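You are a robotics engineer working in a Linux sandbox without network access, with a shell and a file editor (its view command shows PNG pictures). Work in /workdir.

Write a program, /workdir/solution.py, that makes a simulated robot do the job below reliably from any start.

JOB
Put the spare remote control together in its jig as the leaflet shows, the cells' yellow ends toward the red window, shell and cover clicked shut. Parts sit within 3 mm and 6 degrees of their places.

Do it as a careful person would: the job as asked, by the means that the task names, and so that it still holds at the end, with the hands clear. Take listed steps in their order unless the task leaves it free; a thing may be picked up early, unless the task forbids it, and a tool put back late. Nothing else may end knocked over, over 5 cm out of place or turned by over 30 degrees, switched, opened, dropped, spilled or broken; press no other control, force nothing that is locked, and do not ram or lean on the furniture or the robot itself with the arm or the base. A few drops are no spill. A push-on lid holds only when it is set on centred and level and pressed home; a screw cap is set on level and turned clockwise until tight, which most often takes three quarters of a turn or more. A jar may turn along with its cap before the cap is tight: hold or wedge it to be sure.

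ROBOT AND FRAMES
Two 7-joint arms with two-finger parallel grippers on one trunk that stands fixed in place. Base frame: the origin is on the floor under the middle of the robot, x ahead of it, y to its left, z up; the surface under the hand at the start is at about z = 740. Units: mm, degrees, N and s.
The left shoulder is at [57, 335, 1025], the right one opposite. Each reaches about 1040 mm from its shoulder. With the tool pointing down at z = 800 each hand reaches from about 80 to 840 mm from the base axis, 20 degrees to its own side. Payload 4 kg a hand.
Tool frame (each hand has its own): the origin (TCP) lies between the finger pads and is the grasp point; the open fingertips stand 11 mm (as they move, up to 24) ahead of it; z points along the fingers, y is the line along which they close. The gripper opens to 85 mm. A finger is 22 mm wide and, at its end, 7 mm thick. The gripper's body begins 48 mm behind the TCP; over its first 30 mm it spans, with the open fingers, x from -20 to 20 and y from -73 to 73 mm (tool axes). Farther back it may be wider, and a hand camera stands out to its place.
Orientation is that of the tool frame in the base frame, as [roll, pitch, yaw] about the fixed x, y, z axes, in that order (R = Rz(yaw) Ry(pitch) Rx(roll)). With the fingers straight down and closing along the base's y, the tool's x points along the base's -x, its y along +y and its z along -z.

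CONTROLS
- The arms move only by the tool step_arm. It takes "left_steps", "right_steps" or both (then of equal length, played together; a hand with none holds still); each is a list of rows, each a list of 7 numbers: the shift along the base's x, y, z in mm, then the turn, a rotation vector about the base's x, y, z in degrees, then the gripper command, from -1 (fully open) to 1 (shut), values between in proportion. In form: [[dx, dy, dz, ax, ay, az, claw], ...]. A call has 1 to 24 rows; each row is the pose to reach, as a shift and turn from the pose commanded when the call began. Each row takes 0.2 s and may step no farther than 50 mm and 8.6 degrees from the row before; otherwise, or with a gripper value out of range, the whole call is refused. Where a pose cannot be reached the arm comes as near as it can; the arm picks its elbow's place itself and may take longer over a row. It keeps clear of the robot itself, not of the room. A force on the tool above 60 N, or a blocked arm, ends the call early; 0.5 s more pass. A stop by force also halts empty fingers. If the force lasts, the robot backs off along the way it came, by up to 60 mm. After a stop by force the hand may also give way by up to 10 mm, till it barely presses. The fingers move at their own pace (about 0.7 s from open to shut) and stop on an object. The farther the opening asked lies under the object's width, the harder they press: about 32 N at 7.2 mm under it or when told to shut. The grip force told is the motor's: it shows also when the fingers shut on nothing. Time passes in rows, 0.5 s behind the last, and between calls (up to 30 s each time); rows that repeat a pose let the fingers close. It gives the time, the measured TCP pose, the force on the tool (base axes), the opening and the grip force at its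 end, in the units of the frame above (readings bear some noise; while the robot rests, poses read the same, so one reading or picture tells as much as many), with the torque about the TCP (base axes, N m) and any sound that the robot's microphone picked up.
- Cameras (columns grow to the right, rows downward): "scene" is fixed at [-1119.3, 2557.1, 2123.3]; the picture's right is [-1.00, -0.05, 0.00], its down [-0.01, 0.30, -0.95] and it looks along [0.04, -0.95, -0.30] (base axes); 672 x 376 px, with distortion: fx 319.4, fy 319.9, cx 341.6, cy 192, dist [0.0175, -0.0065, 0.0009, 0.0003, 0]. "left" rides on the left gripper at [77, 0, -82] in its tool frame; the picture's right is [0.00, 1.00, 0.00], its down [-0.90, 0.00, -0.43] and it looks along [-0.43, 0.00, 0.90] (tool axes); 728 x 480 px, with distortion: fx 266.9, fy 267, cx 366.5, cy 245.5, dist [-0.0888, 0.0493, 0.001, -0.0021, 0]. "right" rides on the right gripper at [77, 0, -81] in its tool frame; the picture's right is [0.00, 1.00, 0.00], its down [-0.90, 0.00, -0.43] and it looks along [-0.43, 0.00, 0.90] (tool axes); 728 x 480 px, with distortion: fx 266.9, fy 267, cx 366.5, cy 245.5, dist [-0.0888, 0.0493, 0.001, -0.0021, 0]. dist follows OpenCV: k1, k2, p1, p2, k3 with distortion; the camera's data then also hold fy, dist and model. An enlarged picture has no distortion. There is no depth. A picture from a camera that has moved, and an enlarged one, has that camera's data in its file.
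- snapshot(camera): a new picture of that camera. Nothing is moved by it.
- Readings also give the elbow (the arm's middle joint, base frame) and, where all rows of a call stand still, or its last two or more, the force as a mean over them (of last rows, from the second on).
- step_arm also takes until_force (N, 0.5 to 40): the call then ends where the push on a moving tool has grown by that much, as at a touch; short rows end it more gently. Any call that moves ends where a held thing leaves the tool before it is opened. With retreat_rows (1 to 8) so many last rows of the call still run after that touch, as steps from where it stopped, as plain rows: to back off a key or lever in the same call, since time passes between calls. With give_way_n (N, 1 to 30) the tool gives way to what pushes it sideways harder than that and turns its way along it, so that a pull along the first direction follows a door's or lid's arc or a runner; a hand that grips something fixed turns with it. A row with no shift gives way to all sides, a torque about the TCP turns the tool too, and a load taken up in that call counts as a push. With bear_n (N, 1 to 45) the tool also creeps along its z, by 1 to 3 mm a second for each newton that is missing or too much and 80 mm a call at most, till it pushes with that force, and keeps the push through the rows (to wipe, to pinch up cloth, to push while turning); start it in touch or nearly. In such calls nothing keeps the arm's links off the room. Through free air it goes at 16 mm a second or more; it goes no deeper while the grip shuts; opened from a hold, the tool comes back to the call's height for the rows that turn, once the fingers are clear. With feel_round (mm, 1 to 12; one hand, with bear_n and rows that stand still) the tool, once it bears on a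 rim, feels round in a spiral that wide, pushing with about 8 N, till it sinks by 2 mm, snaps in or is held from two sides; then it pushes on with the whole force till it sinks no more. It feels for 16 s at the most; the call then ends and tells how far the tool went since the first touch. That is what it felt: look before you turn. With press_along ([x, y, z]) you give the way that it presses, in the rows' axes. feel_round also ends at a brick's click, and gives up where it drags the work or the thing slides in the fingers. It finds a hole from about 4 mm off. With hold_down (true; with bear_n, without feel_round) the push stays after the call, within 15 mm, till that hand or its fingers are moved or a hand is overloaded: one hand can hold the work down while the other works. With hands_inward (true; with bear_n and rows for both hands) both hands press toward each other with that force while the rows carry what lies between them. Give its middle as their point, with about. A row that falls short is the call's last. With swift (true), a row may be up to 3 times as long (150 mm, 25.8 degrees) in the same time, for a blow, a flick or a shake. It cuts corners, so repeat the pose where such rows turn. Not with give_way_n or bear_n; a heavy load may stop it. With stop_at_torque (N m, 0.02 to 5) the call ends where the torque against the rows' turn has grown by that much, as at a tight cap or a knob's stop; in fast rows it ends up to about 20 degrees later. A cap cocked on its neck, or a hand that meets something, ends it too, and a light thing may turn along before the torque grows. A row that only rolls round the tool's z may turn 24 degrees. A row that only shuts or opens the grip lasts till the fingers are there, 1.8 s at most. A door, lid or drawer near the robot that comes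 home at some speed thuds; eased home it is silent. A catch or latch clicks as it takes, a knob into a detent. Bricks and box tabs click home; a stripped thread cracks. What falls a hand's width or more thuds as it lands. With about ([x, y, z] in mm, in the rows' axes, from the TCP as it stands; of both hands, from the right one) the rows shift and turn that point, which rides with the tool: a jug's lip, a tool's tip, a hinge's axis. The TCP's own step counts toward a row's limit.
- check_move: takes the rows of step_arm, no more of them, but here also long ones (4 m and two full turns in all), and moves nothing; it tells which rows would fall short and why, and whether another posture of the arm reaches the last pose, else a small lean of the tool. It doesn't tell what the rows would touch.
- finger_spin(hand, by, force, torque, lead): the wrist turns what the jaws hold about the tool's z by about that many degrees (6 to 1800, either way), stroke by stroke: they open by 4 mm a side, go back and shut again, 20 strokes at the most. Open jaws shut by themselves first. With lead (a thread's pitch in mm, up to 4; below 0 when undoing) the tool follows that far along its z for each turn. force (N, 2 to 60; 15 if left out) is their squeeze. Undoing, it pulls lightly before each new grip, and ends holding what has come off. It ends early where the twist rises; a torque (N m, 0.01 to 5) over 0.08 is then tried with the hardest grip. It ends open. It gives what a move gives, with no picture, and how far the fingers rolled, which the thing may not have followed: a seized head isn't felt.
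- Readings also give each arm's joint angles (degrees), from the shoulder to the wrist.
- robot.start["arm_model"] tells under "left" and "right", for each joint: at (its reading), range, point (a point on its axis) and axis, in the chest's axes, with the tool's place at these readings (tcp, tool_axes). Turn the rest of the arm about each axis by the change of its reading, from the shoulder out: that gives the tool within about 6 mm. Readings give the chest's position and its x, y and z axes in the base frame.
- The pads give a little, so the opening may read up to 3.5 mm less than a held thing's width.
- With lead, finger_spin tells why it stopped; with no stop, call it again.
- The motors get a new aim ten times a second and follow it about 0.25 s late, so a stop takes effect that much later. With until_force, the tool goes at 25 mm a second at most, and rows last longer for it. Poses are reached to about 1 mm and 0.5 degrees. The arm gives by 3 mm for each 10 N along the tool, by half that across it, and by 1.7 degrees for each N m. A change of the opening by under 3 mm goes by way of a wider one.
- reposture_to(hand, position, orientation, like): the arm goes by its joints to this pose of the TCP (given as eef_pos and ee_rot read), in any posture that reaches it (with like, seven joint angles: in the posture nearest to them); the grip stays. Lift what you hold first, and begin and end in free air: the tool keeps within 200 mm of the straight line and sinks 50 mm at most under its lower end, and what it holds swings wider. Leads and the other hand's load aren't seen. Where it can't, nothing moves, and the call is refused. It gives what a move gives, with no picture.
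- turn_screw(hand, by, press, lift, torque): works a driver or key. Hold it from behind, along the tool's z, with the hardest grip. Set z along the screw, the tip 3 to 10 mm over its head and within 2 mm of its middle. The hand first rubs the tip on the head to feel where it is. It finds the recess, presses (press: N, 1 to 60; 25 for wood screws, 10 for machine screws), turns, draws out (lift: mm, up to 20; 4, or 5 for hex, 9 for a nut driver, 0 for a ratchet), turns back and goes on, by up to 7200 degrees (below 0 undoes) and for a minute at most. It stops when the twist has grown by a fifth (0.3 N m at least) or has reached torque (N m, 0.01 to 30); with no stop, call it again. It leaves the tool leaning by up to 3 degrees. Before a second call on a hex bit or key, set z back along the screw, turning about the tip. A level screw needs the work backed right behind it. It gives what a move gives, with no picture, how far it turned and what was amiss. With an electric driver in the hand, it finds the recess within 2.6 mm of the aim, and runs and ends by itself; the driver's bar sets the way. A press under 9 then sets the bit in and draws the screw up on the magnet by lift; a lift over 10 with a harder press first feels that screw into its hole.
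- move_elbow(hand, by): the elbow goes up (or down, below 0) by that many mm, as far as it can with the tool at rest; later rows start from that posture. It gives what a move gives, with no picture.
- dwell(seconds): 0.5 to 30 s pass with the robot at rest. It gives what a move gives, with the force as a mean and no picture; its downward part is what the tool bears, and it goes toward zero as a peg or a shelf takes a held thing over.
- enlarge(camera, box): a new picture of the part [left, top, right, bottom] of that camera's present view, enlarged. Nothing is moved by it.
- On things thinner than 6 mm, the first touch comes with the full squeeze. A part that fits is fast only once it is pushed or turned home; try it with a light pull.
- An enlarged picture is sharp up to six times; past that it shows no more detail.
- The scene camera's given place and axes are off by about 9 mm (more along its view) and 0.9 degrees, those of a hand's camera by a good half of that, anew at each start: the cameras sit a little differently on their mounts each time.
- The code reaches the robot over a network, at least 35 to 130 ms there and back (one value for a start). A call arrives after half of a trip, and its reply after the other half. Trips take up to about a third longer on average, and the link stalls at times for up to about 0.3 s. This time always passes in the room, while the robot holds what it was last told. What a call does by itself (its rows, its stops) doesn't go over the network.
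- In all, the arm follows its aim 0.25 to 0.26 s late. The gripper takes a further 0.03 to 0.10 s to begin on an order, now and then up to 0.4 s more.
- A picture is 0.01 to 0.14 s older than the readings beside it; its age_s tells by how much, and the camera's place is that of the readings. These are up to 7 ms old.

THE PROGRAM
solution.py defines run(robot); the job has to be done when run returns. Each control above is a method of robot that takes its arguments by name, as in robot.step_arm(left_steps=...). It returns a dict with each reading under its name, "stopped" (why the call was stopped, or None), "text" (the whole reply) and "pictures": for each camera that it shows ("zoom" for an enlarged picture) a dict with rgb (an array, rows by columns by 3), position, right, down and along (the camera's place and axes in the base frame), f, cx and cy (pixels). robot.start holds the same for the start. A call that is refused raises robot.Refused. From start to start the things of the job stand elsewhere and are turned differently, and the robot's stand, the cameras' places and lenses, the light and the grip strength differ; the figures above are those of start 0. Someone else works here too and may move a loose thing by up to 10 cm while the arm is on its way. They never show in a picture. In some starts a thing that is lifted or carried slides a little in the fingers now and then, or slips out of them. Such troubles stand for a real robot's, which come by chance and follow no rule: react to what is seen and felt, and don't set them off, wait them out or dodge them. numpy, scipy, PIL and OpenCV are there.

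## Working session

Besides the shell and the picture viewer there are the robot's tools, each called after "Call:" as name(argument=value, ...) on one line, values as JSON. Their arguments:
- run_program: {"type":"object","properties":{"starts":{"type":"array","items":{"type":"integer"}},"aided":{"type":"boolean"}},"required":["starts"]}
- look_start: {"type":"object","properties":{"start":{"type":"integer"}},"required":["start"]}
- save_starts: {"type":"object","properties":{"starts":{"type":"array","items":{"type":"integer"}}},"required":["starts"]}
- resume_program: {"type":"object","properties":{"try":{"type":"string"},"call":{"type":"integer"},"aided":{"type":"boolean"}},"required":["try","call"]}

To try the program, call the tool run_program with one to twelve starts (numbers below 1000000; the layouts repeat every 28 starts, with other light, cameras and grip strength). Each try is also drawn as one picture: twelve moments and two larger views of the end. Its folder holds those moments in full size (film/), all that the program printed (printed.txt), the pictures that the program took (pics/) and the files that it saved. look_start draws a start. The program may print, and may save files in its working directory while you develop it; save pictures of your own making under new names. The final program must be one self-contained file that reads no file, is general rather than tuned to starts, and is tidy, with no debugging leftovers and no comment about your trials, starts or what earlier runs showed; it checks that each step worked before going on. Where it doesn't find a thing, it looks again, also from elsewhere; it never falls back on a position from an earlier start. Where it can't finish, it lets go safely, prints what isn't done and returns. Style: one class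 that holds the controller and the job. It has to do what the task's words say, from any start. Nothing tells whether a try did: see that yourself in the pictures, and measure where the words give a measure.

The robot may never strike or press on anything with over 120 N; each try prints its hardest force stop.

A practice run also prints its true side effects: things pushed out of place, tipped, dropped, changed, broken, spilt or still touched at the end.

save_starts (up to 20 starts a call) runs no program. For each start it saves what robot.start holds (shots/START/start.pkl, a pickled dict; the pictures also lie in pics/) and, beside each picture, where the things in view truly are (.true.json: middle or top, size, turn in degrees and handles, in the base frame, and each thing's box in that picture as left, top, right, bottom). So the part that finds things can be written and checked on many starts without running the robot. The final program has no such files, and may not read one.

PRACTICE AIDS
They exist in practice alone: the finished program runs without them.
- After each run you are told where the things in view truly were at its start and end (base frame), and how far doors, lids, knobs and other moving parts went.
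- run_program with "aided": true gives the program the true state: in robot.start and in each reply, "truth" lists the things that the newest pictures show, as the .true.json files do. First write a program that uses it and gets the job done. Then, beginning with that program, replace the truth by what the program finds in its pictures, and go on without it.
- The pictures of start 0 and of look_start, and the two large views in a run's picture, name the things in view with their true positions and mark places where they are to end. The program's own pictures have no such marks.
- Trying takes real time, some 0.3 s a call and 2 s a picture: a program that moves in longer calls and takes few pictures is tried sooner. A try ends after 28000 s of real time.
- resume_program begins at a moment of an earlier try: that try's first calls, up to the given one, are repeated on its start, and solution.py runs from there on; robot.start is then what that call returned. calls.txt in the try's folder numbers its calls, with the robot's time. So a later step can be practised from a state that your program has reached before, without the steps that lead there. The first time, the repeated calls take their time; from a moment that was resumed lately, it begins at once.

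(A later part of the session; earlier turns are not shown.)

View /workdir/tmp/v.png

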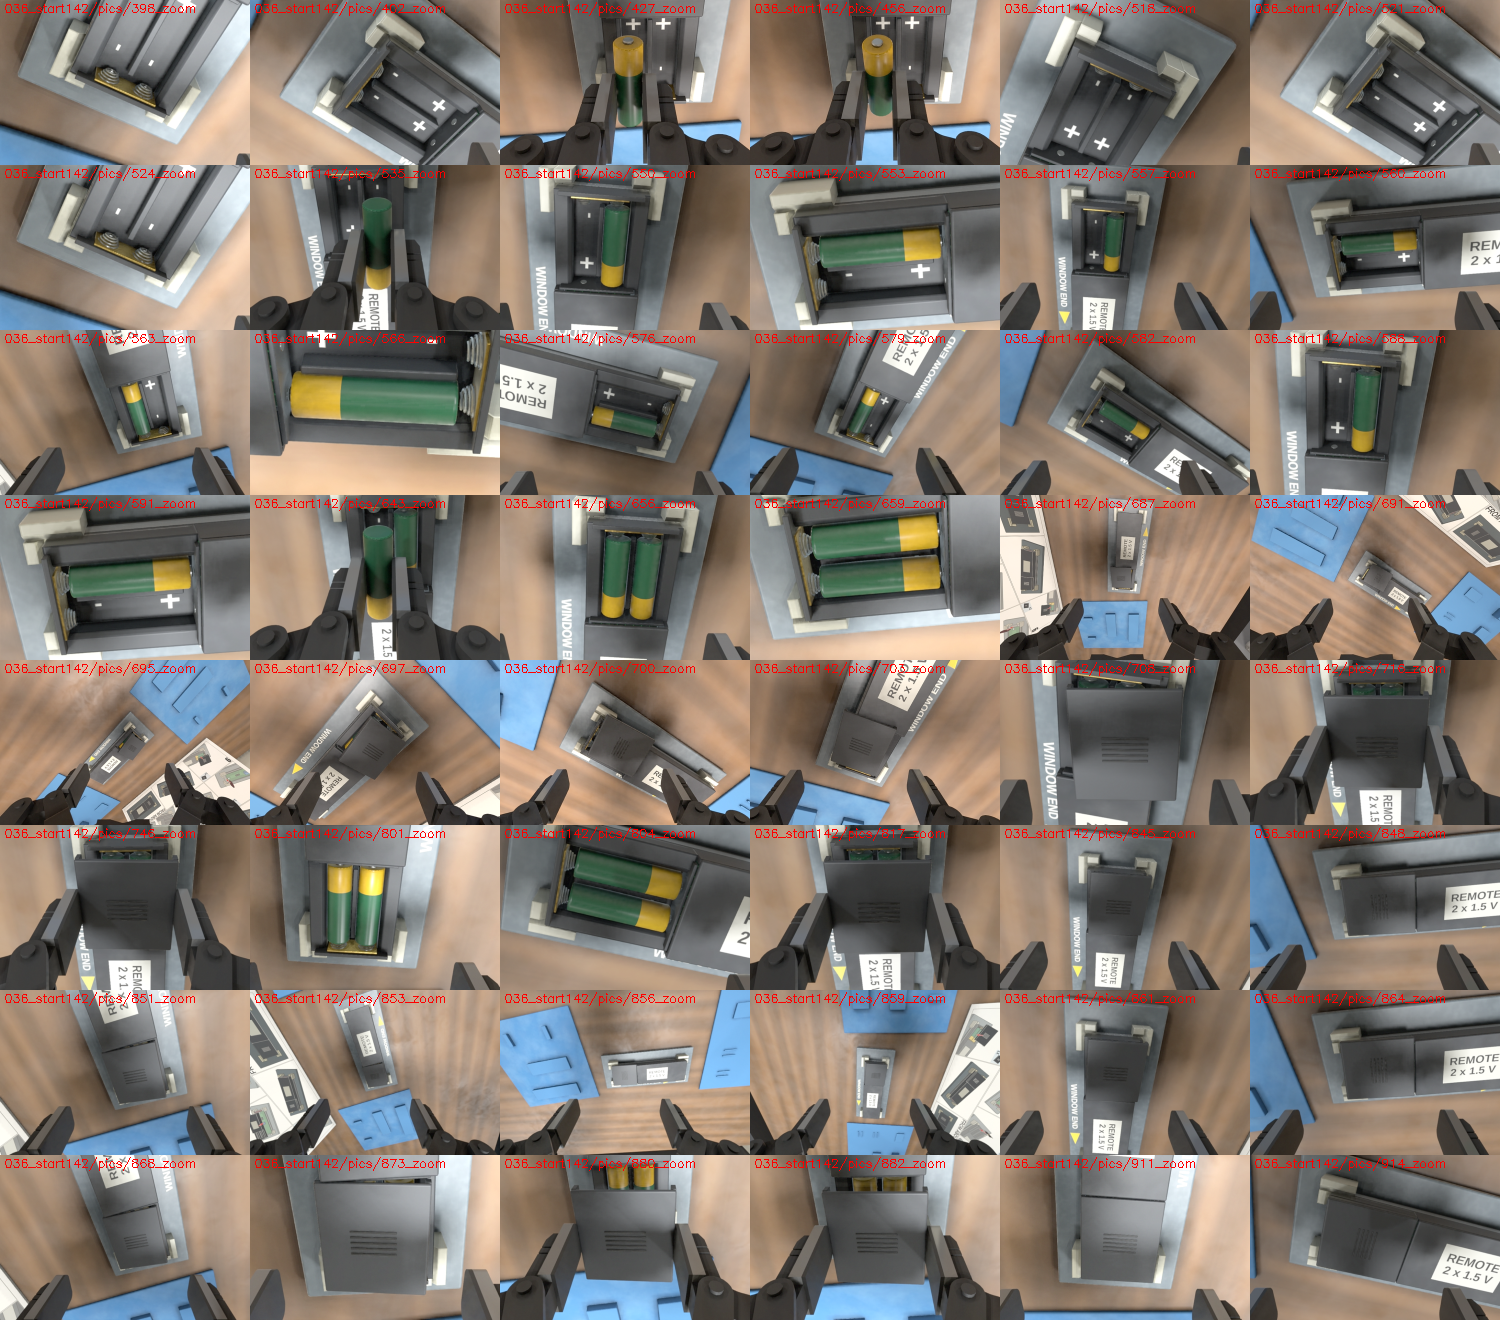

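```bash
cd /workdir; ls; wc -l solution.py src/*.py; cat tools/final.sh; cat src/b_data.py
```

```text
__pycache__
pics
runs
shots
solution.py
src
start0
tmp
tools
  1627 solution.py
   186 src/a_head.py
   177 src/b_data.py
   223 src/c_motion.py
   365 src/d_see.py
    50 src/dev0.py
    41 src/dev1.py
    18 src/dev2.py
    36 src/dev3.py
    27 src/dev4.py
    25 src/dev5.py
     7 src/dev6.py
   163 src/e_look.py
   133 src/f_plan.py
   166 src/g_handle.py
   240 src/h_job.py
  3484 total
#!/bin/bash
cd /workdir; cat src/[a-h]_*.py | grep -v '#dev$' > solution.py; python3 -m py_compile solution.py
awk 'length>120{print "LONG",FNR": "$0}' solution.py
python3 - <<'PY'
import ast,re,collections
s=open('/workdir/solution.py').read(); t=ast.parse(s)
words=collections.Counter(re.findall(r'\w+',s))
for n in ast.walk(t):
    if isinstance(n,(ast.FunctionDef,ast.ClassDef)) and words[n.name]<2: print('unused',n.name)
    if isinstance(n,ast.FunctionDef):
        loads={m.id for m in ast.walk(n) if isinstance(m,ast.Name) and isinstance(m.ctx,ast.Load)}
        for v in {m.id for m in ast.walk(n) if isinstance(m,ast.Name) and isinstance(m.ctx,ast.Store)}|{a.arg for a in n.args.args}:
            if v not in loads and v!='_': print('unused var',n.name,v)
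for n in t.body:
    if isinstance(n,ast.Assign):
        for m in ast.walk(n.targets[0]):
            if isinstance(m,ast.Name) and words[m.id]<2: print('unused',m.id)
print(len(s.splitlines()),'lines', [w for w in ('note(','keep(','terr','dev','truth','open(') if 'self.'+w in s or w in('truth','open(') and w in s])
PY
HANDS = ("left", "right")
UP = np.array([0.0, 0.0, 1.0])
DOWN = frame(pitch=180)     # the tool pointing down, with its camera on the -x side
TABLE_HEIGHT = 740.0        # roughly; it is measured by touch
MOUNT_DOUBT = np.array([5, 5, 12, 0.6, 0.6, 0.6])    # how far a camera may be off its given place
PATIENCE = 24               # the effort spent on one part at most: a move counts 1, a failed one 3
NUDGES = ([(0, 0), (1, 0), (-1, 0)], [(0, 0), (0, 1), (0, -1), (1.8, 0), (-1.8, 0)])    # tried when a part meets a rim

# Each colour's range of log(R / B) and of log(R * B / G^2).
COLOURS = {
    "wood": (0.4, 1.0, -0.3, 0.3), "grey": (-0.45, 0.15, -0.3, 0.3), "pale": (-0.45, 0.36, -0.3, 0.3),
    "blue": (-9, -0.55, -0.9, 0.5), "green": (-1.0, 0.35, -9, -0.42), "yellow": (0.55, 9, -9, -0.35),
    "red": (-0.4, 9, 0.4, 9),
}

POST_LINES = (
    loop((74.2, 29.5, 30), (74.2, 34.5, 30), (99, 34.5, 30), (99, 17, 30), (94, 17, 30), (94, 29.5, 30))
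    + loop((74.2, 26.6, 12), (74.2, 34.5, 12), (99, 34.5, 12), (99, 17, 12), (91, 17, 12))[:-1]
    + [((x, y, 12), (x, y, top)) for x, y, top in
       ((74.2, 26.6, 27), (74.2, 34.5, 30), (99, 34.5, 30), (99, 17, 30), (91, 17, 27))])
JIG = shape(
    [(-118, 118, -50, 50, 0, 12)] + both_boxes([(-90, 90, 21.2, 26.4, 12, 16)] + both_boxes(
        [(74.2, 99, 26.6, 34.5, 12, 27), (74.2, 99, 29.5, 34.5, 27, 30),
         (91, 99, 17, 26.6, 12, 27), (94, 99, 17, 29.5, 27, 30)], 0)),
    both_sides(both_sides(POST_LINES, 0) + [((-72, y, 16), (72, y, 16)) for y in (21.2, 26.4)])
    + loop((48, -35.3, 12), (48, -48.2, 12), (69, -41.7, 12)),
    [("yellow", 0.4, [(51, -39, 12), (51, -45, 12), (56, -42, 12), (62, -42, 12)])]
    + outline("grey", -118, 118, -50, 50, 11, 0.6), turns=(0,), level=True, base=0.0)

KEYPAD_MAT = mat(both_boxes([(45, 55, 65, 95, 5, 13)], 0), [(-40, 70, -17, 17, 5, 13), (-85, 85, -100, -60, 5, 13)])
BATTERY_MAT = mat([(43, 67, 65, 95, 5, 26), (45, 85, -18, 18, 5, 12.5), (-90, -40, 65, 95, 5, 9.5)]
                  + [(-81, -49, y - 1.2, y + 1.2, 5, 7.5) for y in (-7.5, -22.5, -67.5, -82.5)])

KEYS = [(x, y) for x in (-46, -28, -10, 8, 26, 46) for y in (-14, 0, 14) if (x, y) != (46, 0)]
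FRONT_SHELL = shape(
    [(-90, 90, -26, 26, 0, 2.3), (-90, -87.8, -26, 26, 0, 7.3), (79.8, 82, -26, 26, 0, 7.3),
     (87.8, 90, -26, 26, 0, 7.3)] + both_boxes([(-90, 90, 23.5, 26, 0, 7.3), (82, 87.8, 15.8, 26, 0, 7.3)]),
    cage(-90, 90, -26, 26, 0, 7.3) + flat(-87.8, 79.8, -23.5, 23.5, 2.3) + flat(82, 87.8, -15.8, 15.8, 7.3)
    + [line for x, y in KEYS for line in ring(x + 16, y, 2.3, 4.2)],
    outline("grey", -90, 90, -26, 26, 7) + outline("light", -90, 90, -26, 26, 7, 2), base=13.0)

KEYPAD = shape(
    [(-58, 57, -21.5, 21.5, 6, 7.3)] + [(x - 3, x + 3, y - 3, y + 3, 0, 6) for x, y in KEYS],
    flat(-58, 57, -21.5, 21.5, 7.3) + [line for x, y in KEYS for line in ring(x, y, 7.5, 2.3)],
    outline("grey", -58, 57, -21.5, 21.5, 7.3) + outline("light", -58, 57, -21.5, 21.5, 7.3, 2), base=13.0)

BOARD = shape(
    [(-82.5, 82.5, -22.5, 22.5, 0, 1.6), (-7.6, 7.6, -5.8, 5.8, 1.6, 13.6)],
    flat(-82.5, 82.5, -22.5, 22.5, 1.6) + cage(-7.6, 7.6, -5.8, 5.8, 1.6, 13.6) + flat(27, 45, -3.8, 3.8, 3),
    outline("green", -82.5, 82.5, -22.5, 22.5, 1.6), base=10.0)

WINDOW = shape([(-2.4, 2.4, -15, 15, 0, 21)], cage(-2.4, 2.4, -15, 15, 0, 21),
               [("red", 1, spread(0, 0, -14, 14, 2, 20))]
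               + [("red", -0.5, outline("red", -2.4, 2.4, -15, 15, z)[1][2]) for z in (0, 21)], turns=(0,), base=5.0)

BACK_SHELL = shape(
    [(-32, 90, -26, 26, 17, 19.3), (-32, -30, -26, 26, 0, 17), (88, 90, -26, 26, 0, 17), (-90, -32, -26, 26, 0, 2),
     (-90, -87.8, -23.2, 23.2, 0, 16.5), (-81, -35.5, -1.1, 1.1, 0, 8.8)]
    + both_boxes([(-90, -32, 17.5, 26, 0, 12.3), (-32, 90, 24, 26, 0, 17)]),
    flat(-30, 90, -26, 26, 19.3) + flat(-90, 90, -26, 26, 0) + flat(-5.3, 45, -15.2, 15.2, 19.4)
    + both_sides([((-88, 26, 12.3), (-32, 26, 12.3)), ((90, 26, 0), (90, 26, 19.3))])
    + [((-90, -23, 16.5), (-90, 23, 16.5))],
    outline("grey", -90, 90, -26, 26, 14)
    + [("light", 1.5, spread(-2, 42, -13, 13, 19.3)), ("light", -1.5, spread(52, 85, -20, 20, 19.3))])

COILS = np.array([(x, side * 8.8 + radius * np.cos(a), 7 + radius * np.sin(a)) for side in (-1, 1)
                  for x, radius in ((1.6, 3.2), (2.8, 2.7), (4, 2.2)) for a in (0, 0.8, 1.6, 2.4, 3.2)])
SPRING = shape(
    [(-0.4, 0.4, -15.5, 15.5, 0, 13.5)] + both_boxes([(0.4, 2.4, 5.3, 12.3, 3.5, 10.5), (2.4, 4.7, 8, 9.6, 6.2, 7.8)]),
    cage(-0.4, 0.4, -15.5, 15.5, 0, 13.5),
    [("brass", 1, spread(0, 0, -15, 15, 0.6, 13.2, 3)), ("brass", -1, along(cage(-2, 2, -17, 17, -1.5, 15), 2)[0]),
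     ("brass", -0.8, np.vstack([spread(0, 0, y, y + 12, 3, 11, 4) for y in (-33, 21)])),
     ("steel", 0.5, COILS), ("steel", -0.4, COILS * (-1, 1, 1))],
    tint="brass", bulk=spread(-0.4, 4.7, -15.5, 15.5, 0, 13.5, 4))

CELL = shape(
    [(-24.5, 24.2, -7, 7, -7, 7)],
    both_sides([((-24, 7, 0), (24, 7, 0))])
    + [((x, 7 * np.cos(a), 7 * np.sin(a)), (x, 7 * np.cos(a + 0.4), 7 * np.sin(a + 0.4)))
       for x in (-24.5, 9.8, 24.2) for a in np.arange(0.17, 2.6, 0.4)],
    [("yellow", 0.5, spread(11, 23, -5.5, 5.5, 0, step=4)), ("green", 0.5, spread(-23, 8, -5.5, 5.5, 0, step=4)),
     ("yellow", -0.5, outline("yellow", 8, 25.5, -7, 7, 0)[1][2]),
     ("green", -0.5, outline("green", -24.5, 12, -7, 7, 0)[1][2])], turns=(0,), round=True, base=9.0)

COVER = shape(
    [(-30, 30, -26, 26, 5, 7)] + both_boxes([(-30, 30, 24, 26, 0, 7)]),
    flat(-30, 30, -26, 26, 7) + both_sides([((-30, 26, 0), (30, 26, 0))])
    + [((x, y, 0), (x, y, 7)) for x in (-30, 30) for y in (-26, 26)],
    outline("grey", -30, 30, -26, 26, 6, 0.5) + outline("light", -30, 30, -26, 26, 6, -0.5)
    + [("busy", 0.3, spread(-5, 5, -9, 9, 7, step=4)),
       ("plain", 0.5, np.vstack([along(flat(-x, x, -y, y, 7), 6)[0] for x, y in ((13, 17), (19, 17), (25, 21))]))],
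    turns=(0, 90))

COVER_ON_ITS_BACK = shape(
    [(-30, 30, -26, 26, 0, 2)] + both_boxes([(-30, 30, 24, 26, 0, 7)]),
    flat(-30, 30, -24, 24, 2) + both_sides([((-30, y, z), (30, y, z)) for y, z in ((24, 7), (26, 7), (26, 0))]),
    outline("grey", -30, 30, -26, 26, 3, 0.5) + outline("light", -30, 30, -26, 26, 3, -0.5)
    + [("plain", 0.4, spread(-5, 5, -9, 9, 2, step=4)), ("plain", 0.4, spread(-24, 24, -16, 16, 2))],
    turns=(0, 90), stance=frame((0, 0, 7), pitch=180))

LEAFLET_FOOT = np.vstack([spread(-205, 205, y, y, 1.3 * y, step=25) for y in (4, 12)])
LEAFLET_ENDS = np.vstack([spread(x, x, 0, 14, 0) for x in (-228, -216, 216, 228)])
LEAFLET = shape(
    [(-210, 210, y, 193, 0, 1.45 * y + 30) for y in range(0, 180, 12)], flat(-210, 210, 0, 193, 0),
    [("pale", 1, LEAFLET_FOOT), ("pale", -0.7, spread(-205, 205, -12, -5, 0, step=30)), ("pale", -0.3, LEAFLET_ENDS),
     ("light", 1, LEAFLET_FOOT), ("light", -1, LEAFLET_ENDS)],
    turns=(0,), level=True, base=0.0)

# In the order in which they are sought: what is found is blanked out for those that follow.
MODELS = {
    "jig": JIG, "leaflet": LEAFLET, "front shell": FRONT_SHELL, "back shell": BACK_SHELL, "keypad": KEYPAD,
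    "board": BOARD, "cover": COVER, "first cell": CELL, "second cell": CELL, "window": WINDOW, "spring": SPRING,
    "keypad mat": KEYPAD_MAT, "battery mat": BATTERY_MAT,
}
GREY = ("front shell", "back shell", "keypad", "cover")
SMALL = ("window", "spring")
MATS = ("keypad mat", "battery mat")
FALLEN = {"window": [fallen(WINDOW, 90)], "cover": [COVER_ON_ITS_BACK],
          "spring": [fallen(SPRING, 90), fallen(SPRING, -90, ("steel", 0.4, COILS), ("brass", -0.4, COILS))]}


def attitude(name, pose):
    """The model, upright or fallen, that suits a part's pose, and the nearest level pose of that model."""
    model = min([MODELS[name]] + FALLEN.get(name, []), key=lambda model: tilt_of(pose @ inv(model.stance)))
    pose = pose @ inv(model.stance)
    return model, frame(apply(pose, model.middle), heading(pose[:3, 0])) @ frame(-model.middle)


def grips_of(entries, rise, cost=0.0):
    """Each entry is the direction of the pads, the place of the fingertips on a part, and its width there.

    Each grip comes a second time, higher up, for when something low is in the way.
    """
    return [SimpleNamespace(turn=turn, at=np.add(at, (0, 0, up)), width=width, rise=up, cost=cost + 2.5 * (up > 0))
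            for turn, at, width in entries for up in (0, rise)]


def part(host, seat, grips, spare, depth, sure, rise=3.2, **more):
    """How a part is fitted: the thing it goes into, its place in that thing's frame, and how it is held.

    A spare grip serves only to bring the part nearer. Depth is how far above its place the part can
    first touch anything, and drop how far above it the fingers have to let go. A shove is how far
    along x, and at what height, the part is slid against a wall on its way down. A find that
    scores as much as sure is taken without looking further.
    """
    more = dict(turns=(0,), slides=(0,), squeeze=10.0, drop=0.0, shove=(0, 0), presses=(), clicks=False,
                force=15.0) | more
    return SimpleNamespace(host=host, seat=frame(seat), grips=grips_of(grips, rise), spare=grips_of(spare, rise, 3),
                           depth=depth, sure=sure, **more)


def cell(side, drop):
    return part("back shell", (-57.3, side * 8.8, 9), [(0, (0, 0, -2.5), 14)], [(90, (0.4, 0, -4), 49.8)], 17.5, 0.6,
                rise=1.5, slides=(0, -8, 8, -15, 15, -22, 22), drop=drop, shove=(3.5, 15), presses=[(0, 0, 7)],
                clicks=True)


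# In the order of the leaflet.
PARTS = {
    "front shell": part("jig", (0, 0, 16.4), [(0, (0, 0, 0.8), 52)], [], 14, 0.8, slides=(0, -20, 20, -45, 45)),
    "keypad": part("front shell", (16, 0, -3.7), [(0, (0, 0, 2.5), 43)], [], 11, 0.82,
                   slides=(0, -15, 15, -30, 30, -45, 45), drop=8.8, squeeze=5.0, presses=[(0, 0, 7.3)]),
    "board": part("front shell", (-4, 0, 3.8), [(0, (0, 0, 4), 11.6), (90, (0, 0, 4), 15.2)], [], 4, 0.62,
                  presses=[(0, 0, 13.6)]),
    "window": part("front shell", (85, 0, 2.3), [(90, (0, 0, 11), 4.8)], [(0, (0, 0, 10), 30)], 5, 0.68,
                   turns=(0, 180), presses=[(0, 0, 21)]),
    "back shell": part("front shell", (0, 0, 7.3), [(0, (8, 0, 5), 52)], [(90, (-88.9, 0, 9.8), 2.2)], 16, 0.6,
                       slides=(0, -20, 20, 40), presses=[(0, 0, 19.3), (60, 0, 19.3)], clicks=True, force=35.0),
    "spring": part("back shell", (-87.3, 0, 2), [(90, (2.1, 0, 6.5), 5.4)], [(0, (2.1, 0, 5), 31)], 15, 0.52,
                   rise=1.5, drop=8.3, shove=(-3.5, 8.3)),
    "first cell": cell(1, 6.3),
    "second cell": cell(-1, 9.7),
    "cover": part("back shell", (-60, 0, 12.3), [(0, (0, 0, 1.5), 52)], [(90, (0, 0, 1.5), 60)], 7, 0.84,
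                  turns=(0, 180), slides=(0, -12, 12), shove=(5, 1.5), presses=[(0, 0, 7)], clicks=True, force=35.0),
}
```

```bash
cd /workdir; cat src/h_job.py
```

```text
    # ------------------------------------------------------------------ the job

    def scan(self, yaw):
        """Pictures of the whole bench."""
        return (self.sweep("left", 650, (560, 350, 140), yaw)
                + self.sweep("right", 650, (-460, -280, -100, 60), yaw))

    def find_fixtures(self):
        """Finds the jig and the leaflet behind it. Gives the pictures that were taken."""
        pictures = []
        for yaw in (-90, 90):
            pictures += self.scan(yaw)
            jigs = self.search("jig", pictures, {})
            if jigs and jigs[0].colours > 0.25:
                self.things["jig"] = jigs[0].pose
                for find in self.search("leaflet", pictures, self.things, jigs[0].pose[:3, 3], 300)[:1]:
                    self.things["leaflet"] = find.pose
                    return pictures
        raise Setback("the jig and its leaflet are not to be seen")

    def find_the_rest(self, pictures):
        """Notes roughly where the parts and the mats lie."""
        self.things = {name: self.things[name] for name in ("jig", "leaflet")}
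        for name in list(MODELS)[2:]:
            shell = self.things.get("front shell") if name == "keypad mat" else None
            finds = self.search(name, pictures, self.things, *(() if shell is None else (shell[:3, 3], 100)),
                                count=8 if name == "spring" else 3)
            if finds:
                turned = shell is not None and apply(inv(finds[0].pose), shell[:3, 3])[1] > 0
                self.things[name] = finds[0].pose @ frame(yaw=180 * turned)
                self.note('found', name, finds[0].colours, finds[0].quality, self.terr(name, self.things[name]))  #dev

    def survey(self):
        """Finds everything, calibrates the cameras on the jig, and checks the bench's height by touch."""
        def work_out():
            for hand, pictures in jig_pictures.items():
                self.keep('jig_' + hand, pictures)  #dev
                self.things["jig"] = self.solve_mount(hand, pictures, self.things["jig"]).pose
                self.note('cal', hand, self.terr('jig', self.things['jig']))  #dev
            self.find_the_rest(overview)

        self.note_bench(self.shoot("right"))
        for hand in ("right", "left"):
            self.set_gap(hand, 85, wait=0)
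            self.repose(hand, self.rest_pose(hand))
        overview = self.find_fixtures()
        self.keep('survey', overview)  #dev
        jig_pictures = {hand: self.calibrate(hand) for hand in ("right", "left")}
        work_out()
        error = self.touch([frame(next(self.free_spots("cover")), -90)], [3])
        self.note('table', error)  #dev
        if abs(error) > 1.2:
            self.table += error
            self.things = {name: raised(pose, error) for name, pose in self.things.items()}
            work_out()

    def leads(self, name, dropped, lost):
        """Places at which a part may lie: where it was last, then what ever wider views suggest."""
        last = self.things.pop(name, None)
        if last is not None:
            if not lost:
                yield last
            pictures = self.close_ups(name, last, distance=280, margin=130)
            self.keep('round_' + name, pictures, last)  #dev
            middle = apply(last, MODELS[name].middle)
            finds = self.search(name, pictures, self.things, middle, 170, 5, dropped)
            yield from (find.pose for find in finds[:3] if find.score > 0.3)
            if lost:
                yield last
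        for yaw in (90, -90):
            pictures = self.scan(yaw)
            self.keep('scan_' + name, pictures)  #dev
            finds = self.search(name, pictures, self.things, count=8, dropped=dropped)
            yield from (find.pose for find in finds[:4])

    def sight(self, name, pose, dropped):
        """Looks closely at a place. Gives the best find of a part there, if there is one, and the pictures."""
        model = MODELS[name]
        for _ in range(3):
            pictures, middle = self.close_ups(name, pose, margin=16 + 14 * dropped), apply(pose, model.middle)
            self.keep('close_' + name, pictures, pose)  #dev
            finds = self.search(name, pictures, self.things, middle, 25 + 15 * dropped, 3, dropped)
            self.note('seen', name, *[(f.score * 100, f.quality * 100, tilt_of(f.pose), self.terr(name, f.pose)) for f in finds[:1]])  #dev
            if not finds or finds[0].score < 0.7 * PARTS[name].sure:
                break
            pose = finds[0].pose
            if norm(apply(pose, model.middle) - middle) < 14:
                return finds[0], pictures
        return None

    def locate(self, name, dropped, lost):
        """Measures closely how a loose part lies."""
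        sightings = []
        for pose in self.leads(name, dropped, lost):
            sighting = self.sight(name, pose, dropped)
            if sighting:
                sightings.append(sighting)
                if sighting[0].score > PARTS[name].sure - 0.04 * (len(sightings) - 1):
                    break
        if not sightings:
            raise Setback(f"the {name} is not to be seen")
        find, pictures = max(sightings, key=lambda sighting: sighting[0].score)
        self.things[name] = self.grounded(name, pictures, find.pose)
        self.note('located', name, self.terr(name, self.things[name]))  #dev

    def near_seat(self, name, pose, distance, angle):
        """Whether a pose is within so many mm and degrees of a part's place."""
        misses = [untwist(inv(self.seat(name) @ frame(yaw=turn)) @ pose) for turn in PARTS[name].turns]
        return any(norm(miss[:3] * (1, 1, 0.5 if PARTS[name].presses else 1)) < distance
                   and norm(miss[3 + MODELS[name].round:]) < angle for miss in misses)

    def feels_seated(self, name, forces):
        """Presses on a part, and tells whether it is down at its proper height."""
        for point in PARTS[name].presses:
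            height = self.touch([self.seat(name) @ frame(point, PARTS[name].grips[0].turn)], forces)
            self.note('press', name, forces, height, self.clicks)  #dev
            if not -2.2 < height < 1.0:
                return False
        return True

    def looks_seated(self, name):
        """Looks at a part that should be in its place, and notes where exactly it is."""
        seat = self.seat(name)
        pictures = self.close_ups(name, seat, count=2 + (name == "spring"))
        self.keep('set_' + name, pictures, seat)  #dev
        find = self.refit(name, pictures, seat, (2, 2, 0.02 if PARTS[name].presses else 2, 2, 2, 2))
        self.note('set', name, untwist(inv(seat) @ find.pose), find.quality, 'truth', self.terr(name, seat))  #dev
        if find.quality < (0.2 if name in SMALL else 0.45) or not self.near_seat(name, find.pose, 2.8, 5):
            return False
        if name == "spring" and not self.spring_stands(pictures, find):
            return False
        self.things[name] = find.pose
        return True

    def spring_stands(self, pictures, find):
        """The spring can't be felt in its slot, so it must not show much more clearly in some other pose."""
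        blanks = [self.blank(picture, {}, ()) for picture in pictures]
        score = (find.quality + self.agreement(SPRING, find.pose[None], pictures, blanks, True)[0]) / 2
        rivals = self.search("spring", pictures, self.things_but("spring"), find.pose[:3, 3], 25, dropped=True)
        self.note('spring?', score * 100, *[(f.score * 100, untwist(inv(find.pose) @ f.pose)) for f in rivals[:1]])  #dev
        return score > 0.33 and all(rival.score < score + 0.15 or self.near_seat("spring", rival.pose, 4.5, 15)
                                    for rival in rivals[:1])

    def clicks_home(self, name):
        """Whether a part has clicked. While a click is missing, it and the parts before it are pressed harder."""
        clicking = [other for other in PARTS if PARTS[other].clicks and other in self.fitted + [name]]
        for other in [name] if name == "cover" else clicking[::-1]:
            if self.clicks < len(clicking):
                self.feels_seated(other, [3, PARTS[other].force])
        return self.clicks >= len(clicking)

    def confirm(self, name):
        """Presses a part home, and checks it by touch, ear and eye."""
        return (self.feels_seated(name, [8]) and (not PARTS[name].clicks or self.clicks_home(name))
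                and self.looks_seated(name))

    def recover(self):
        """After a setback: sets down whatever is still held, and draws the hand up."""
        hand = self.active
        with suppress(Setback):    # a slip may be reported late
            self.step(hand, [self.aim[hand]] * 2)
        if self.tool(hand)[2, 3] < self.table + 80:
            self.lift(hand)
        if self.held:
            model, level = attitude(self.held.name, self.tool(hand) @ self.held.pose)
            self.put_down(frame(next(self.free_spots(self.held.name)), heading(level[:3, 0])) @ model.stance)

    def advance(self, name, dropped, lost):
        """Moves a part one stage nearer to its place, or out of the way while the one before it is suspect."""
        self.locate(name, dropped, lost)
        pose = self.things[name]
        if name == "first cell" and self.near_seat("second cell", pose, 9, 20):
            self.places[name], self.places["second cell"] = self.places["second cell"], self.places[name]
        if self.near_seat(name, pose, 2.5, 4) and self.confirm(name):
            return self.fitted.append(name)
        if self.suspect and norm((pose - self.seat(self.suspect))[:2, 3]) > MODELS[name].size / 2 + 40:
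            if not self.confirm(self.suspect):
                return self.fitted.remove(self.suspect)
            self.suspect = None
        move = self.plan(name, aside=bool(self.suspect))
        if not move or self.misses >= 2:
            return self.drag(name)
        self.note('plan', name, move.hand, 180 - tilt_of(pose @ move.hold.pose), move.hold.width, move.opening, move.final, move.cost)  #dev
        self.pick(name, move)
        if not move.final:
            return self.put_down(move.goal)
        self.insert(move.goal)
        if not self.confirm(name):
            raise Setback("it does not sit right")
        self.fitted.append(name)

    def fit_part(self, name):
        """Works on a part till it is fitted, or till the one before it is found to need fitting again."""
        count, setback, self.suspect = len(self.fitted), None, None
        while len(self.fitted) == count:
            if self.effort[name] > PATIENCE:
                raise Setback(f"the {name} could not be fitted")
            try:
                if setback:
                    self.recover()
                self.advance(name, dropped=self.effort[name] > 0, lost=isinstance(setback, Slip))
                setback = None
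            except (Setback, self.robot.Refused) as trouble:
                print(f"Setback with the {name}: {trouble}")
                self.note('SETBACK', name, trouble)  #dev
                self.dev_trouble(name, trouble)  #dev
                setback = trouble
                if self.fitted and (self.held or self.fitted[-1] in SMALL or self.effort[name] > 7):
                    self.suspect = self.fitted[-1]
            self.effort[name] += 1 if not setback or isinstance(setback, Slip) else 3

    def withdraw(self):
        """Leaves nothing in the fingers and takes the hand clear."""
        for _ in range(3):
            try:
                self.recover()
                return self.park(self.active)
            except (Setback, self.robot.Refused) as trouble:
                print(f"Setback on the way back: {trouble}")

    def assemble(self):
        try:
            try:
                self.survey()
            except (Setback, self.robot.Refused) as trouble:
                print(f"Setback in looking about: {trouble}")
                self.recover()
                self.survey()
            while len(self.fitted) < len(PARTS):
                self.fit_part(list(PARTS)[len(self.fitted)])
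        except (Setback, self.robot.Refused) as trouble:
            print(f"Stopped: {trouble}")
        self.withdraw()
        missing = [name for name in PARTS if name not in self.fitted]
        print("Not fitted: " + ", ".join(missing) if missing else "The remote control is assembled.")


def run(robot):
    RemoteAssembly(robot).assemble()
```

```bash
cd /workdir; cat src/g_handle.py
```

```text
    # ------------------------------------------------------------------ handling

    def settle(self, hand, goal, point=None):
        """Lets the arm come to rest at a pose, aiming off as needed. A slight turn brings a point closer still."""
        self.step(hand, [goal] * 3)
        for _ in range(3):
            miss = (goal - self.tool(hand))[:3, 3]
            self.note('miss', miss, self.now[hand + '_joint angles'][3])  #dev
            if abs(miss).max() < 0.75:
                break
            self.step(hand, [frame(np.round(np.clip(miss, -1, 1))) @ self.aim[hand]] * 3)
        for _ in range(0 if point is None else 3):
            lever = self.tool(hand)[:3, :3] @ point
            miss = (apply(goal, point) - apply(self.tool(hand), point)) * (1, 1, 0)
            if abs(miss).max() < 0.25:
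                break
            turn = np.degrees(np.cross(lever, miss)) / (lever @ lever) + untwist(self.aim[hand] @ inv(goal))[3:]
            trimmed = twist(np.r_[0, 0, 0, np.clip(turn, -1.5, 1.5)]) @ goal
            trimmed[:3, 3] = self.aim[hand][:3, 3]
            self.step(hand, [trimmed] * 2)

    def lower(self, hand, goal, force, stride=4.0):
        """Moves to a pose, gently. Tells whether a touch ended the move."""
        return self.glide(hand, goal, stride=stride, until_force=force)

    def lift(self, hand):
        self.glide(hand, self.within_reach(hand, raised(self.aim[hand], 35)), stride=10)

    def pick(self, name, move):
        """Takes a part and lifts it."""
        hand, hold, model, pose = move.hand, move.hold, MODELS[name], self.things[name]
        tool = pose @ hold.pose
        self.misses += 1
        self.use(hand)
        self.set_gap(hand, move.opening, wait=0)
        self.travel(hand, tool @ frame((0, 0, -35)))
        picture = self.shoot(hand, self.surround(model, pose, 8))
        self.keep('hover_' + name, [picture], pose)  #dev
        check = self.refit(name, [picture], pose, 1.0)
        self.note('hover', name, untwist(inv(pose) @ check.pose), check.quality)  #dev
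        if check.quality < 0.2 or abs(apply(check.pose, model.corners) - apply(pose, model.corners)).max() > 3:
            raise Setback(f"the {name} is not where it was")
        if self.lower(hand, tool, 6) and norm((self.tool(hand) - tool)[:3, 3]) > 2.5:
            raise Setback(f"the fingers met something over the {name}")
        self.settle(hand, tool)
        self.set_gap(hand, hold.width + 2.8)
        if hold.rise:    # a high grip is taken as deep as the fingers get
            self.lower(hand, raised(self.aim[hand], -hold.rise), 2, stride=1)
        self.set_gap(hand, hold.width - PARTS[name].squeeze, wait=5)
        self.note('grip', name, untwist(inv(tool) @ self.tool(hand)), self.gap(hand))  #dev
        if not -min(2.5, 0.6 * hold.width) < self.gap(hand) - hold.width < 1.2:
            self.set_gap(hand, move.opening)
            raise Setback(f"the fingers missed the {name}")
        gripped = twist(untwist(inv(self.tool(hand)) @ tool) * (1, 0, 1, 0, 1, 0)) @ inv(hold.pose)
        self.held = SimpleNamespace(name=name, hand=hand, gripped=gripped, pose=gripped, gap=self.gap(hand),
                                    upward=abs(pose[2, :3]))
        self.misses = 0
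        del self.things[name]
        self.lift(hand)
        self.clicks = sum(PARTS[other].clicks for other in self.fitted)
        self.weigh_up()

    def weigh_up(self):
        """Measures how the part sits in the fingers: as high as it was gripped, unless it is seen to have slid."""
        held, model = self.held, MODELS[self.held.name]
        tool, closing, reaches = self.tool(held.hand), abs(held.gripped[1, :3]), (20, 14, 10, 7, 5, 4, 3, 2.5, 2)
        picture = self.shoot(held.hand, self.surround(model, tool @ held.pose, 12))
        self.keep('held_' + held.name, [picture], tool @ held.gripped)  #dev
        doubt = np.r_[1.5 - closing - 1.3 * held.upward * (1 - closing), 0.5 + 2 * closing]
        fast = max((self.fit(model, tool @ held.gripped, [picture], doubt, reaches=reaches[first:])
                    for first in (0, 2)), key=lambda find: find.quality)
        slid = max((self.fit(model, raised(tool @ held.pose, -sunk), [picture],
                             np.r_[3 - 2.5 * closing, 1 + 4 * closing], reaches=reaches)
                    for sunk in (0, 3, 6)), key=lambda find: find.quality)
        self.note('held', held.name, untwist(inv(tool @ held.gripped) @ fast.pose), fast.quality, untwist(inv(tool @ held.gripped) @ slid.pose), slid.quality, self.gap(held.hand))  #dev
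        margin = 0.02 if (fast.pose - slid.pose)[2, 3] > 1.5 else 0.15
        held.pose = inv(tool) @ (slid if slid.quality > max(0.65, fast.quality + margin) else fast).pose

    def insert(self, goal):
        """Lowers the held part into its place, feeling for the way in if it meets a rim."""
        held, hand, part, model = self.held, self.held.hand, PARTS[self.held.name], MODELS[self.held.name]
        seat, (shove, level) = self.seat(held.name), part.shove

        def tool_at(*offset):
            return seat @ frame(offset) @ inv(seat) @ goal @ inv(held.pose)

        def above(grip):
            return (self.tool(hand) @ grip - goal)[2, 3]

        def sinks_to(height, grip):
            self.lower(hand, raised(self.aim[hand], (height or -2) - above(grip)), 4, stride=1.5)
            self.note('down', held.name, (x, y), height, untwist(inv(seat) @ self.tool(hand) @ held.pose @ inv(goal) @ seat))  #dev
            return above(grip) < height + 1.6 or above(held.pose) < 2.2

        for nudges in NUDGES:
            self.travel(hand, tool_at(0, 0, part.depth + 12))
            self.weigh_up()
            foot = apply(held.pose, model.low * UP) if model.size < 130 else None
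            for x, y in nudges:
                start = tool_at(x - 1.5 * np.sign(shove), y, part.depth + 2)
                self.glide(hand, start, stride=5)
                self.settle(hand, start, foot)
                if not shove or sinks_to(level, held.pose):
                    if shove:
                        self.lower(hand, frame(shove * seat[:3, 0]) @ self.aim[hand], 3, stride=0.5)
                    if sinks_to(part.drop, held.gripped if part.drop else held.pose):
                        if part.drop and not shove:
                            self.settle(hand, tool_at(0, 0, above(held.pose) + 0.5), foot)
                        return self.let_go(goal)
                self.glide(hand, raised(self.aim[hand], (start - self.aim[hand])[2, 3]), stride=5)
        raise Setback(f"the {held.name} does not go into its place")

    def put_down(self, goal):
        """Sets the held part on the bench."""
        self.travel(self.held.hand, raised(goal, 15) @ inv(self.held.pose))
        self.weigh_up()
        self.glide(self.held.hand, raised(goal, 10) @ inv(self.held.pose), stride=5)
        self.lower(self.held.hand, raised(self.aim[self.held.hand], -13), 3, stride=1.5)
        self.let_go(goal)

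    def let_go(self, pose):
        held, self.held = self.held, None
        self.things[held.name] = pose
        self.set_gap(held.hand, held.gap + 6, wait=4)
        self.lift(held.hand)

    def touch(self, spots, forces, name=None, drag=None):
        """Presses on one of these spots with shut fingers, harder each time, and drags along if told to.

        Gives how far above the spot the fingers first bore.
        """
        options, body, obstacles = [], self.hand_points(0), self.obstacles(self.active, name)[1:]
        for hand, spot, turn, lean in product(HANDS, spots, (0, 180), range(-20, 21, 5)):
            pose = spot @ frame(yaw=turn) @ DOWN @ frame(pitch=lean) @ frame((0, 0, -self.tip(0)))
            if self.reaches(hand, pose, raised(pose, 25)):
                roll = self.posture(hand, pose)[0][6] - self.now[hand + "_joint angles"][6]
                cost = abs(lean) / 5 + (hand != self.active) + abs(roll) / 200
                if drag is not None:
                    cost -= 5 * min(2, self.clearance(apply(pose, body), obstacles))
                options.append((cost, hand, pose))
        if not options:
            raise Setback("no hand reaches the place to press")
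        _, hand, pose = min(options, key=lambda option: option[0])
        self.use(hand)
        self.set_gap(hand, 0, wait=0)
        self.travel(hand, raised(pose, 25))
        self.lower(hand, raised(pose, -7), forces[0], stride=2)
        tips = apply(self.tool(hand), [(-11, 0, self.tip(0)), (11, 0, self.tip(0))])
        height = tips[:, 2].min() - spots[0][2, 3]
        for force in forces[1:] if abs(height) < 2.5 else ():
            self.lower(hand, raised(pose, -3 - force / 2), force, stride=2)
        if drag is not None:
            self.lower(hand, frame(drag - 1.5 * UP) @ self.aim[hand], 12, stride=2)
        self.glide(hand, raised(self.aim[hand], (pose - self.aim[hand])[2, 3] + 25), stride=10)
        return height

    def drag(self, name):
        """Shifts a part that the fingers can't get round, by bearing on it."""
        pose, shift, self.misses = self.things[name], self.plan_drag(name), 0
        self.note('drag', name, shift)  #dev
        model = attitude(name, pose)[0]
        top = apply(pose @ inv(model.stance), np.r_[model.middle[:2], model.high[2]])
        self.touch([frame(top, yaw) for yaw in range(0, 180, 15)], [3], name, shift)
        self.things[name] = frame(shift) @ pose
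```

```bash
cd /workdir; cat tools/un.py; cat tools/near.py; ls runs | tail -5; ls runs/036*; cat runs/036*/*142*/printed.txt
```

```text
"""helpers to study an unaided run from its pics"""
exec(open('/workdir/tools/dev.py').read())
def unaided(run):
    s=int(run.split('start')[1]); D=f'/workdir/runs/{run}/pics/'
    c=offline(s); c.D=D; start=c.robot.start
    for h in HANDS:
        rgb=cv2.imread(D+f'000_{h}.png')[...,::-1]; c.balance[h]=c.white_balance(rgb); j=json.load(open(D+f'000_{h}.json'))
    c.nominal=dict(c.mount)
    def pic(n,hand,gap=85):
        j=json.load(open(D+'%03d_zoom.json'%n)); C=frame(j['position']); C[:3,:3]=Rotation.from_matrix(np.column_stack([j['right'],j['down'],j['along']])).as_matrix()
        im=cv2.GaussianBlur(cv2.imread(D+'%03d_zoom.png'%n)[...,::-1].astype(np.float32),(0,0),.8)*c.balance[hand]
        return SimpleNamespace(hand=hand,tool=C@inv(c.nominal[hand]),gap=gap,image=im,maps={},f=j['f'],centre=np.array([j['cx'],j['cy']]))
    c.pic=pic
    return c
# near.py run x y r : zoom pictures that look within r of a point
import sys,glob,json,numpy as np
run=sys.argv[1]; x,y,r=map(float,sys.argv[2:5])
for f in sorted(glob.glob(f'/workdir/runs/{run}/pics/*_zoom.json'),key=lambda f:int(f.split('/')[-1].split('_')[0])):
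    j=json.load(open(f)); p=np.array(j['position']); a=np.array(j['along'])+np.array(j['right'])*(364-j['cx'])/j['f']+np.array(j['down'])*(240-j['cy'])/j['f']
    q=p+a*(775-p[2])/a[2]
    if np.hypot(q[0]-x,q[1]-y)<r: print(f[len('/workdir/'):-4]+'png')
036_start142
036_start143
036_start144
036_start145
036_start146
runs/036_start140:
calls.txt
film
film.png
pics
printed.txt
solution.py

runs/036_start141:
calls.txt
film
film.png
pics
printed.txt
solution.py

runs/036_start142:
calls.txt
film
film.png
pics
printed.txt
solution.py

runs/036_start143:
calls.txt
film
film.png
pics
printed.txt
solution.py

runs/036_start144:
calls.txt
film
film.png
pics
printed.txt
solution.py

runs/036_start145:
calls.txt
film
film.png
pics
printed.txt
solution.py

runs/036_start146:
calls.txt
film
film.png
pics
printed.txt
solution.pycat: 'runs/036*/*142*/printed.txt': No such file or directory
```

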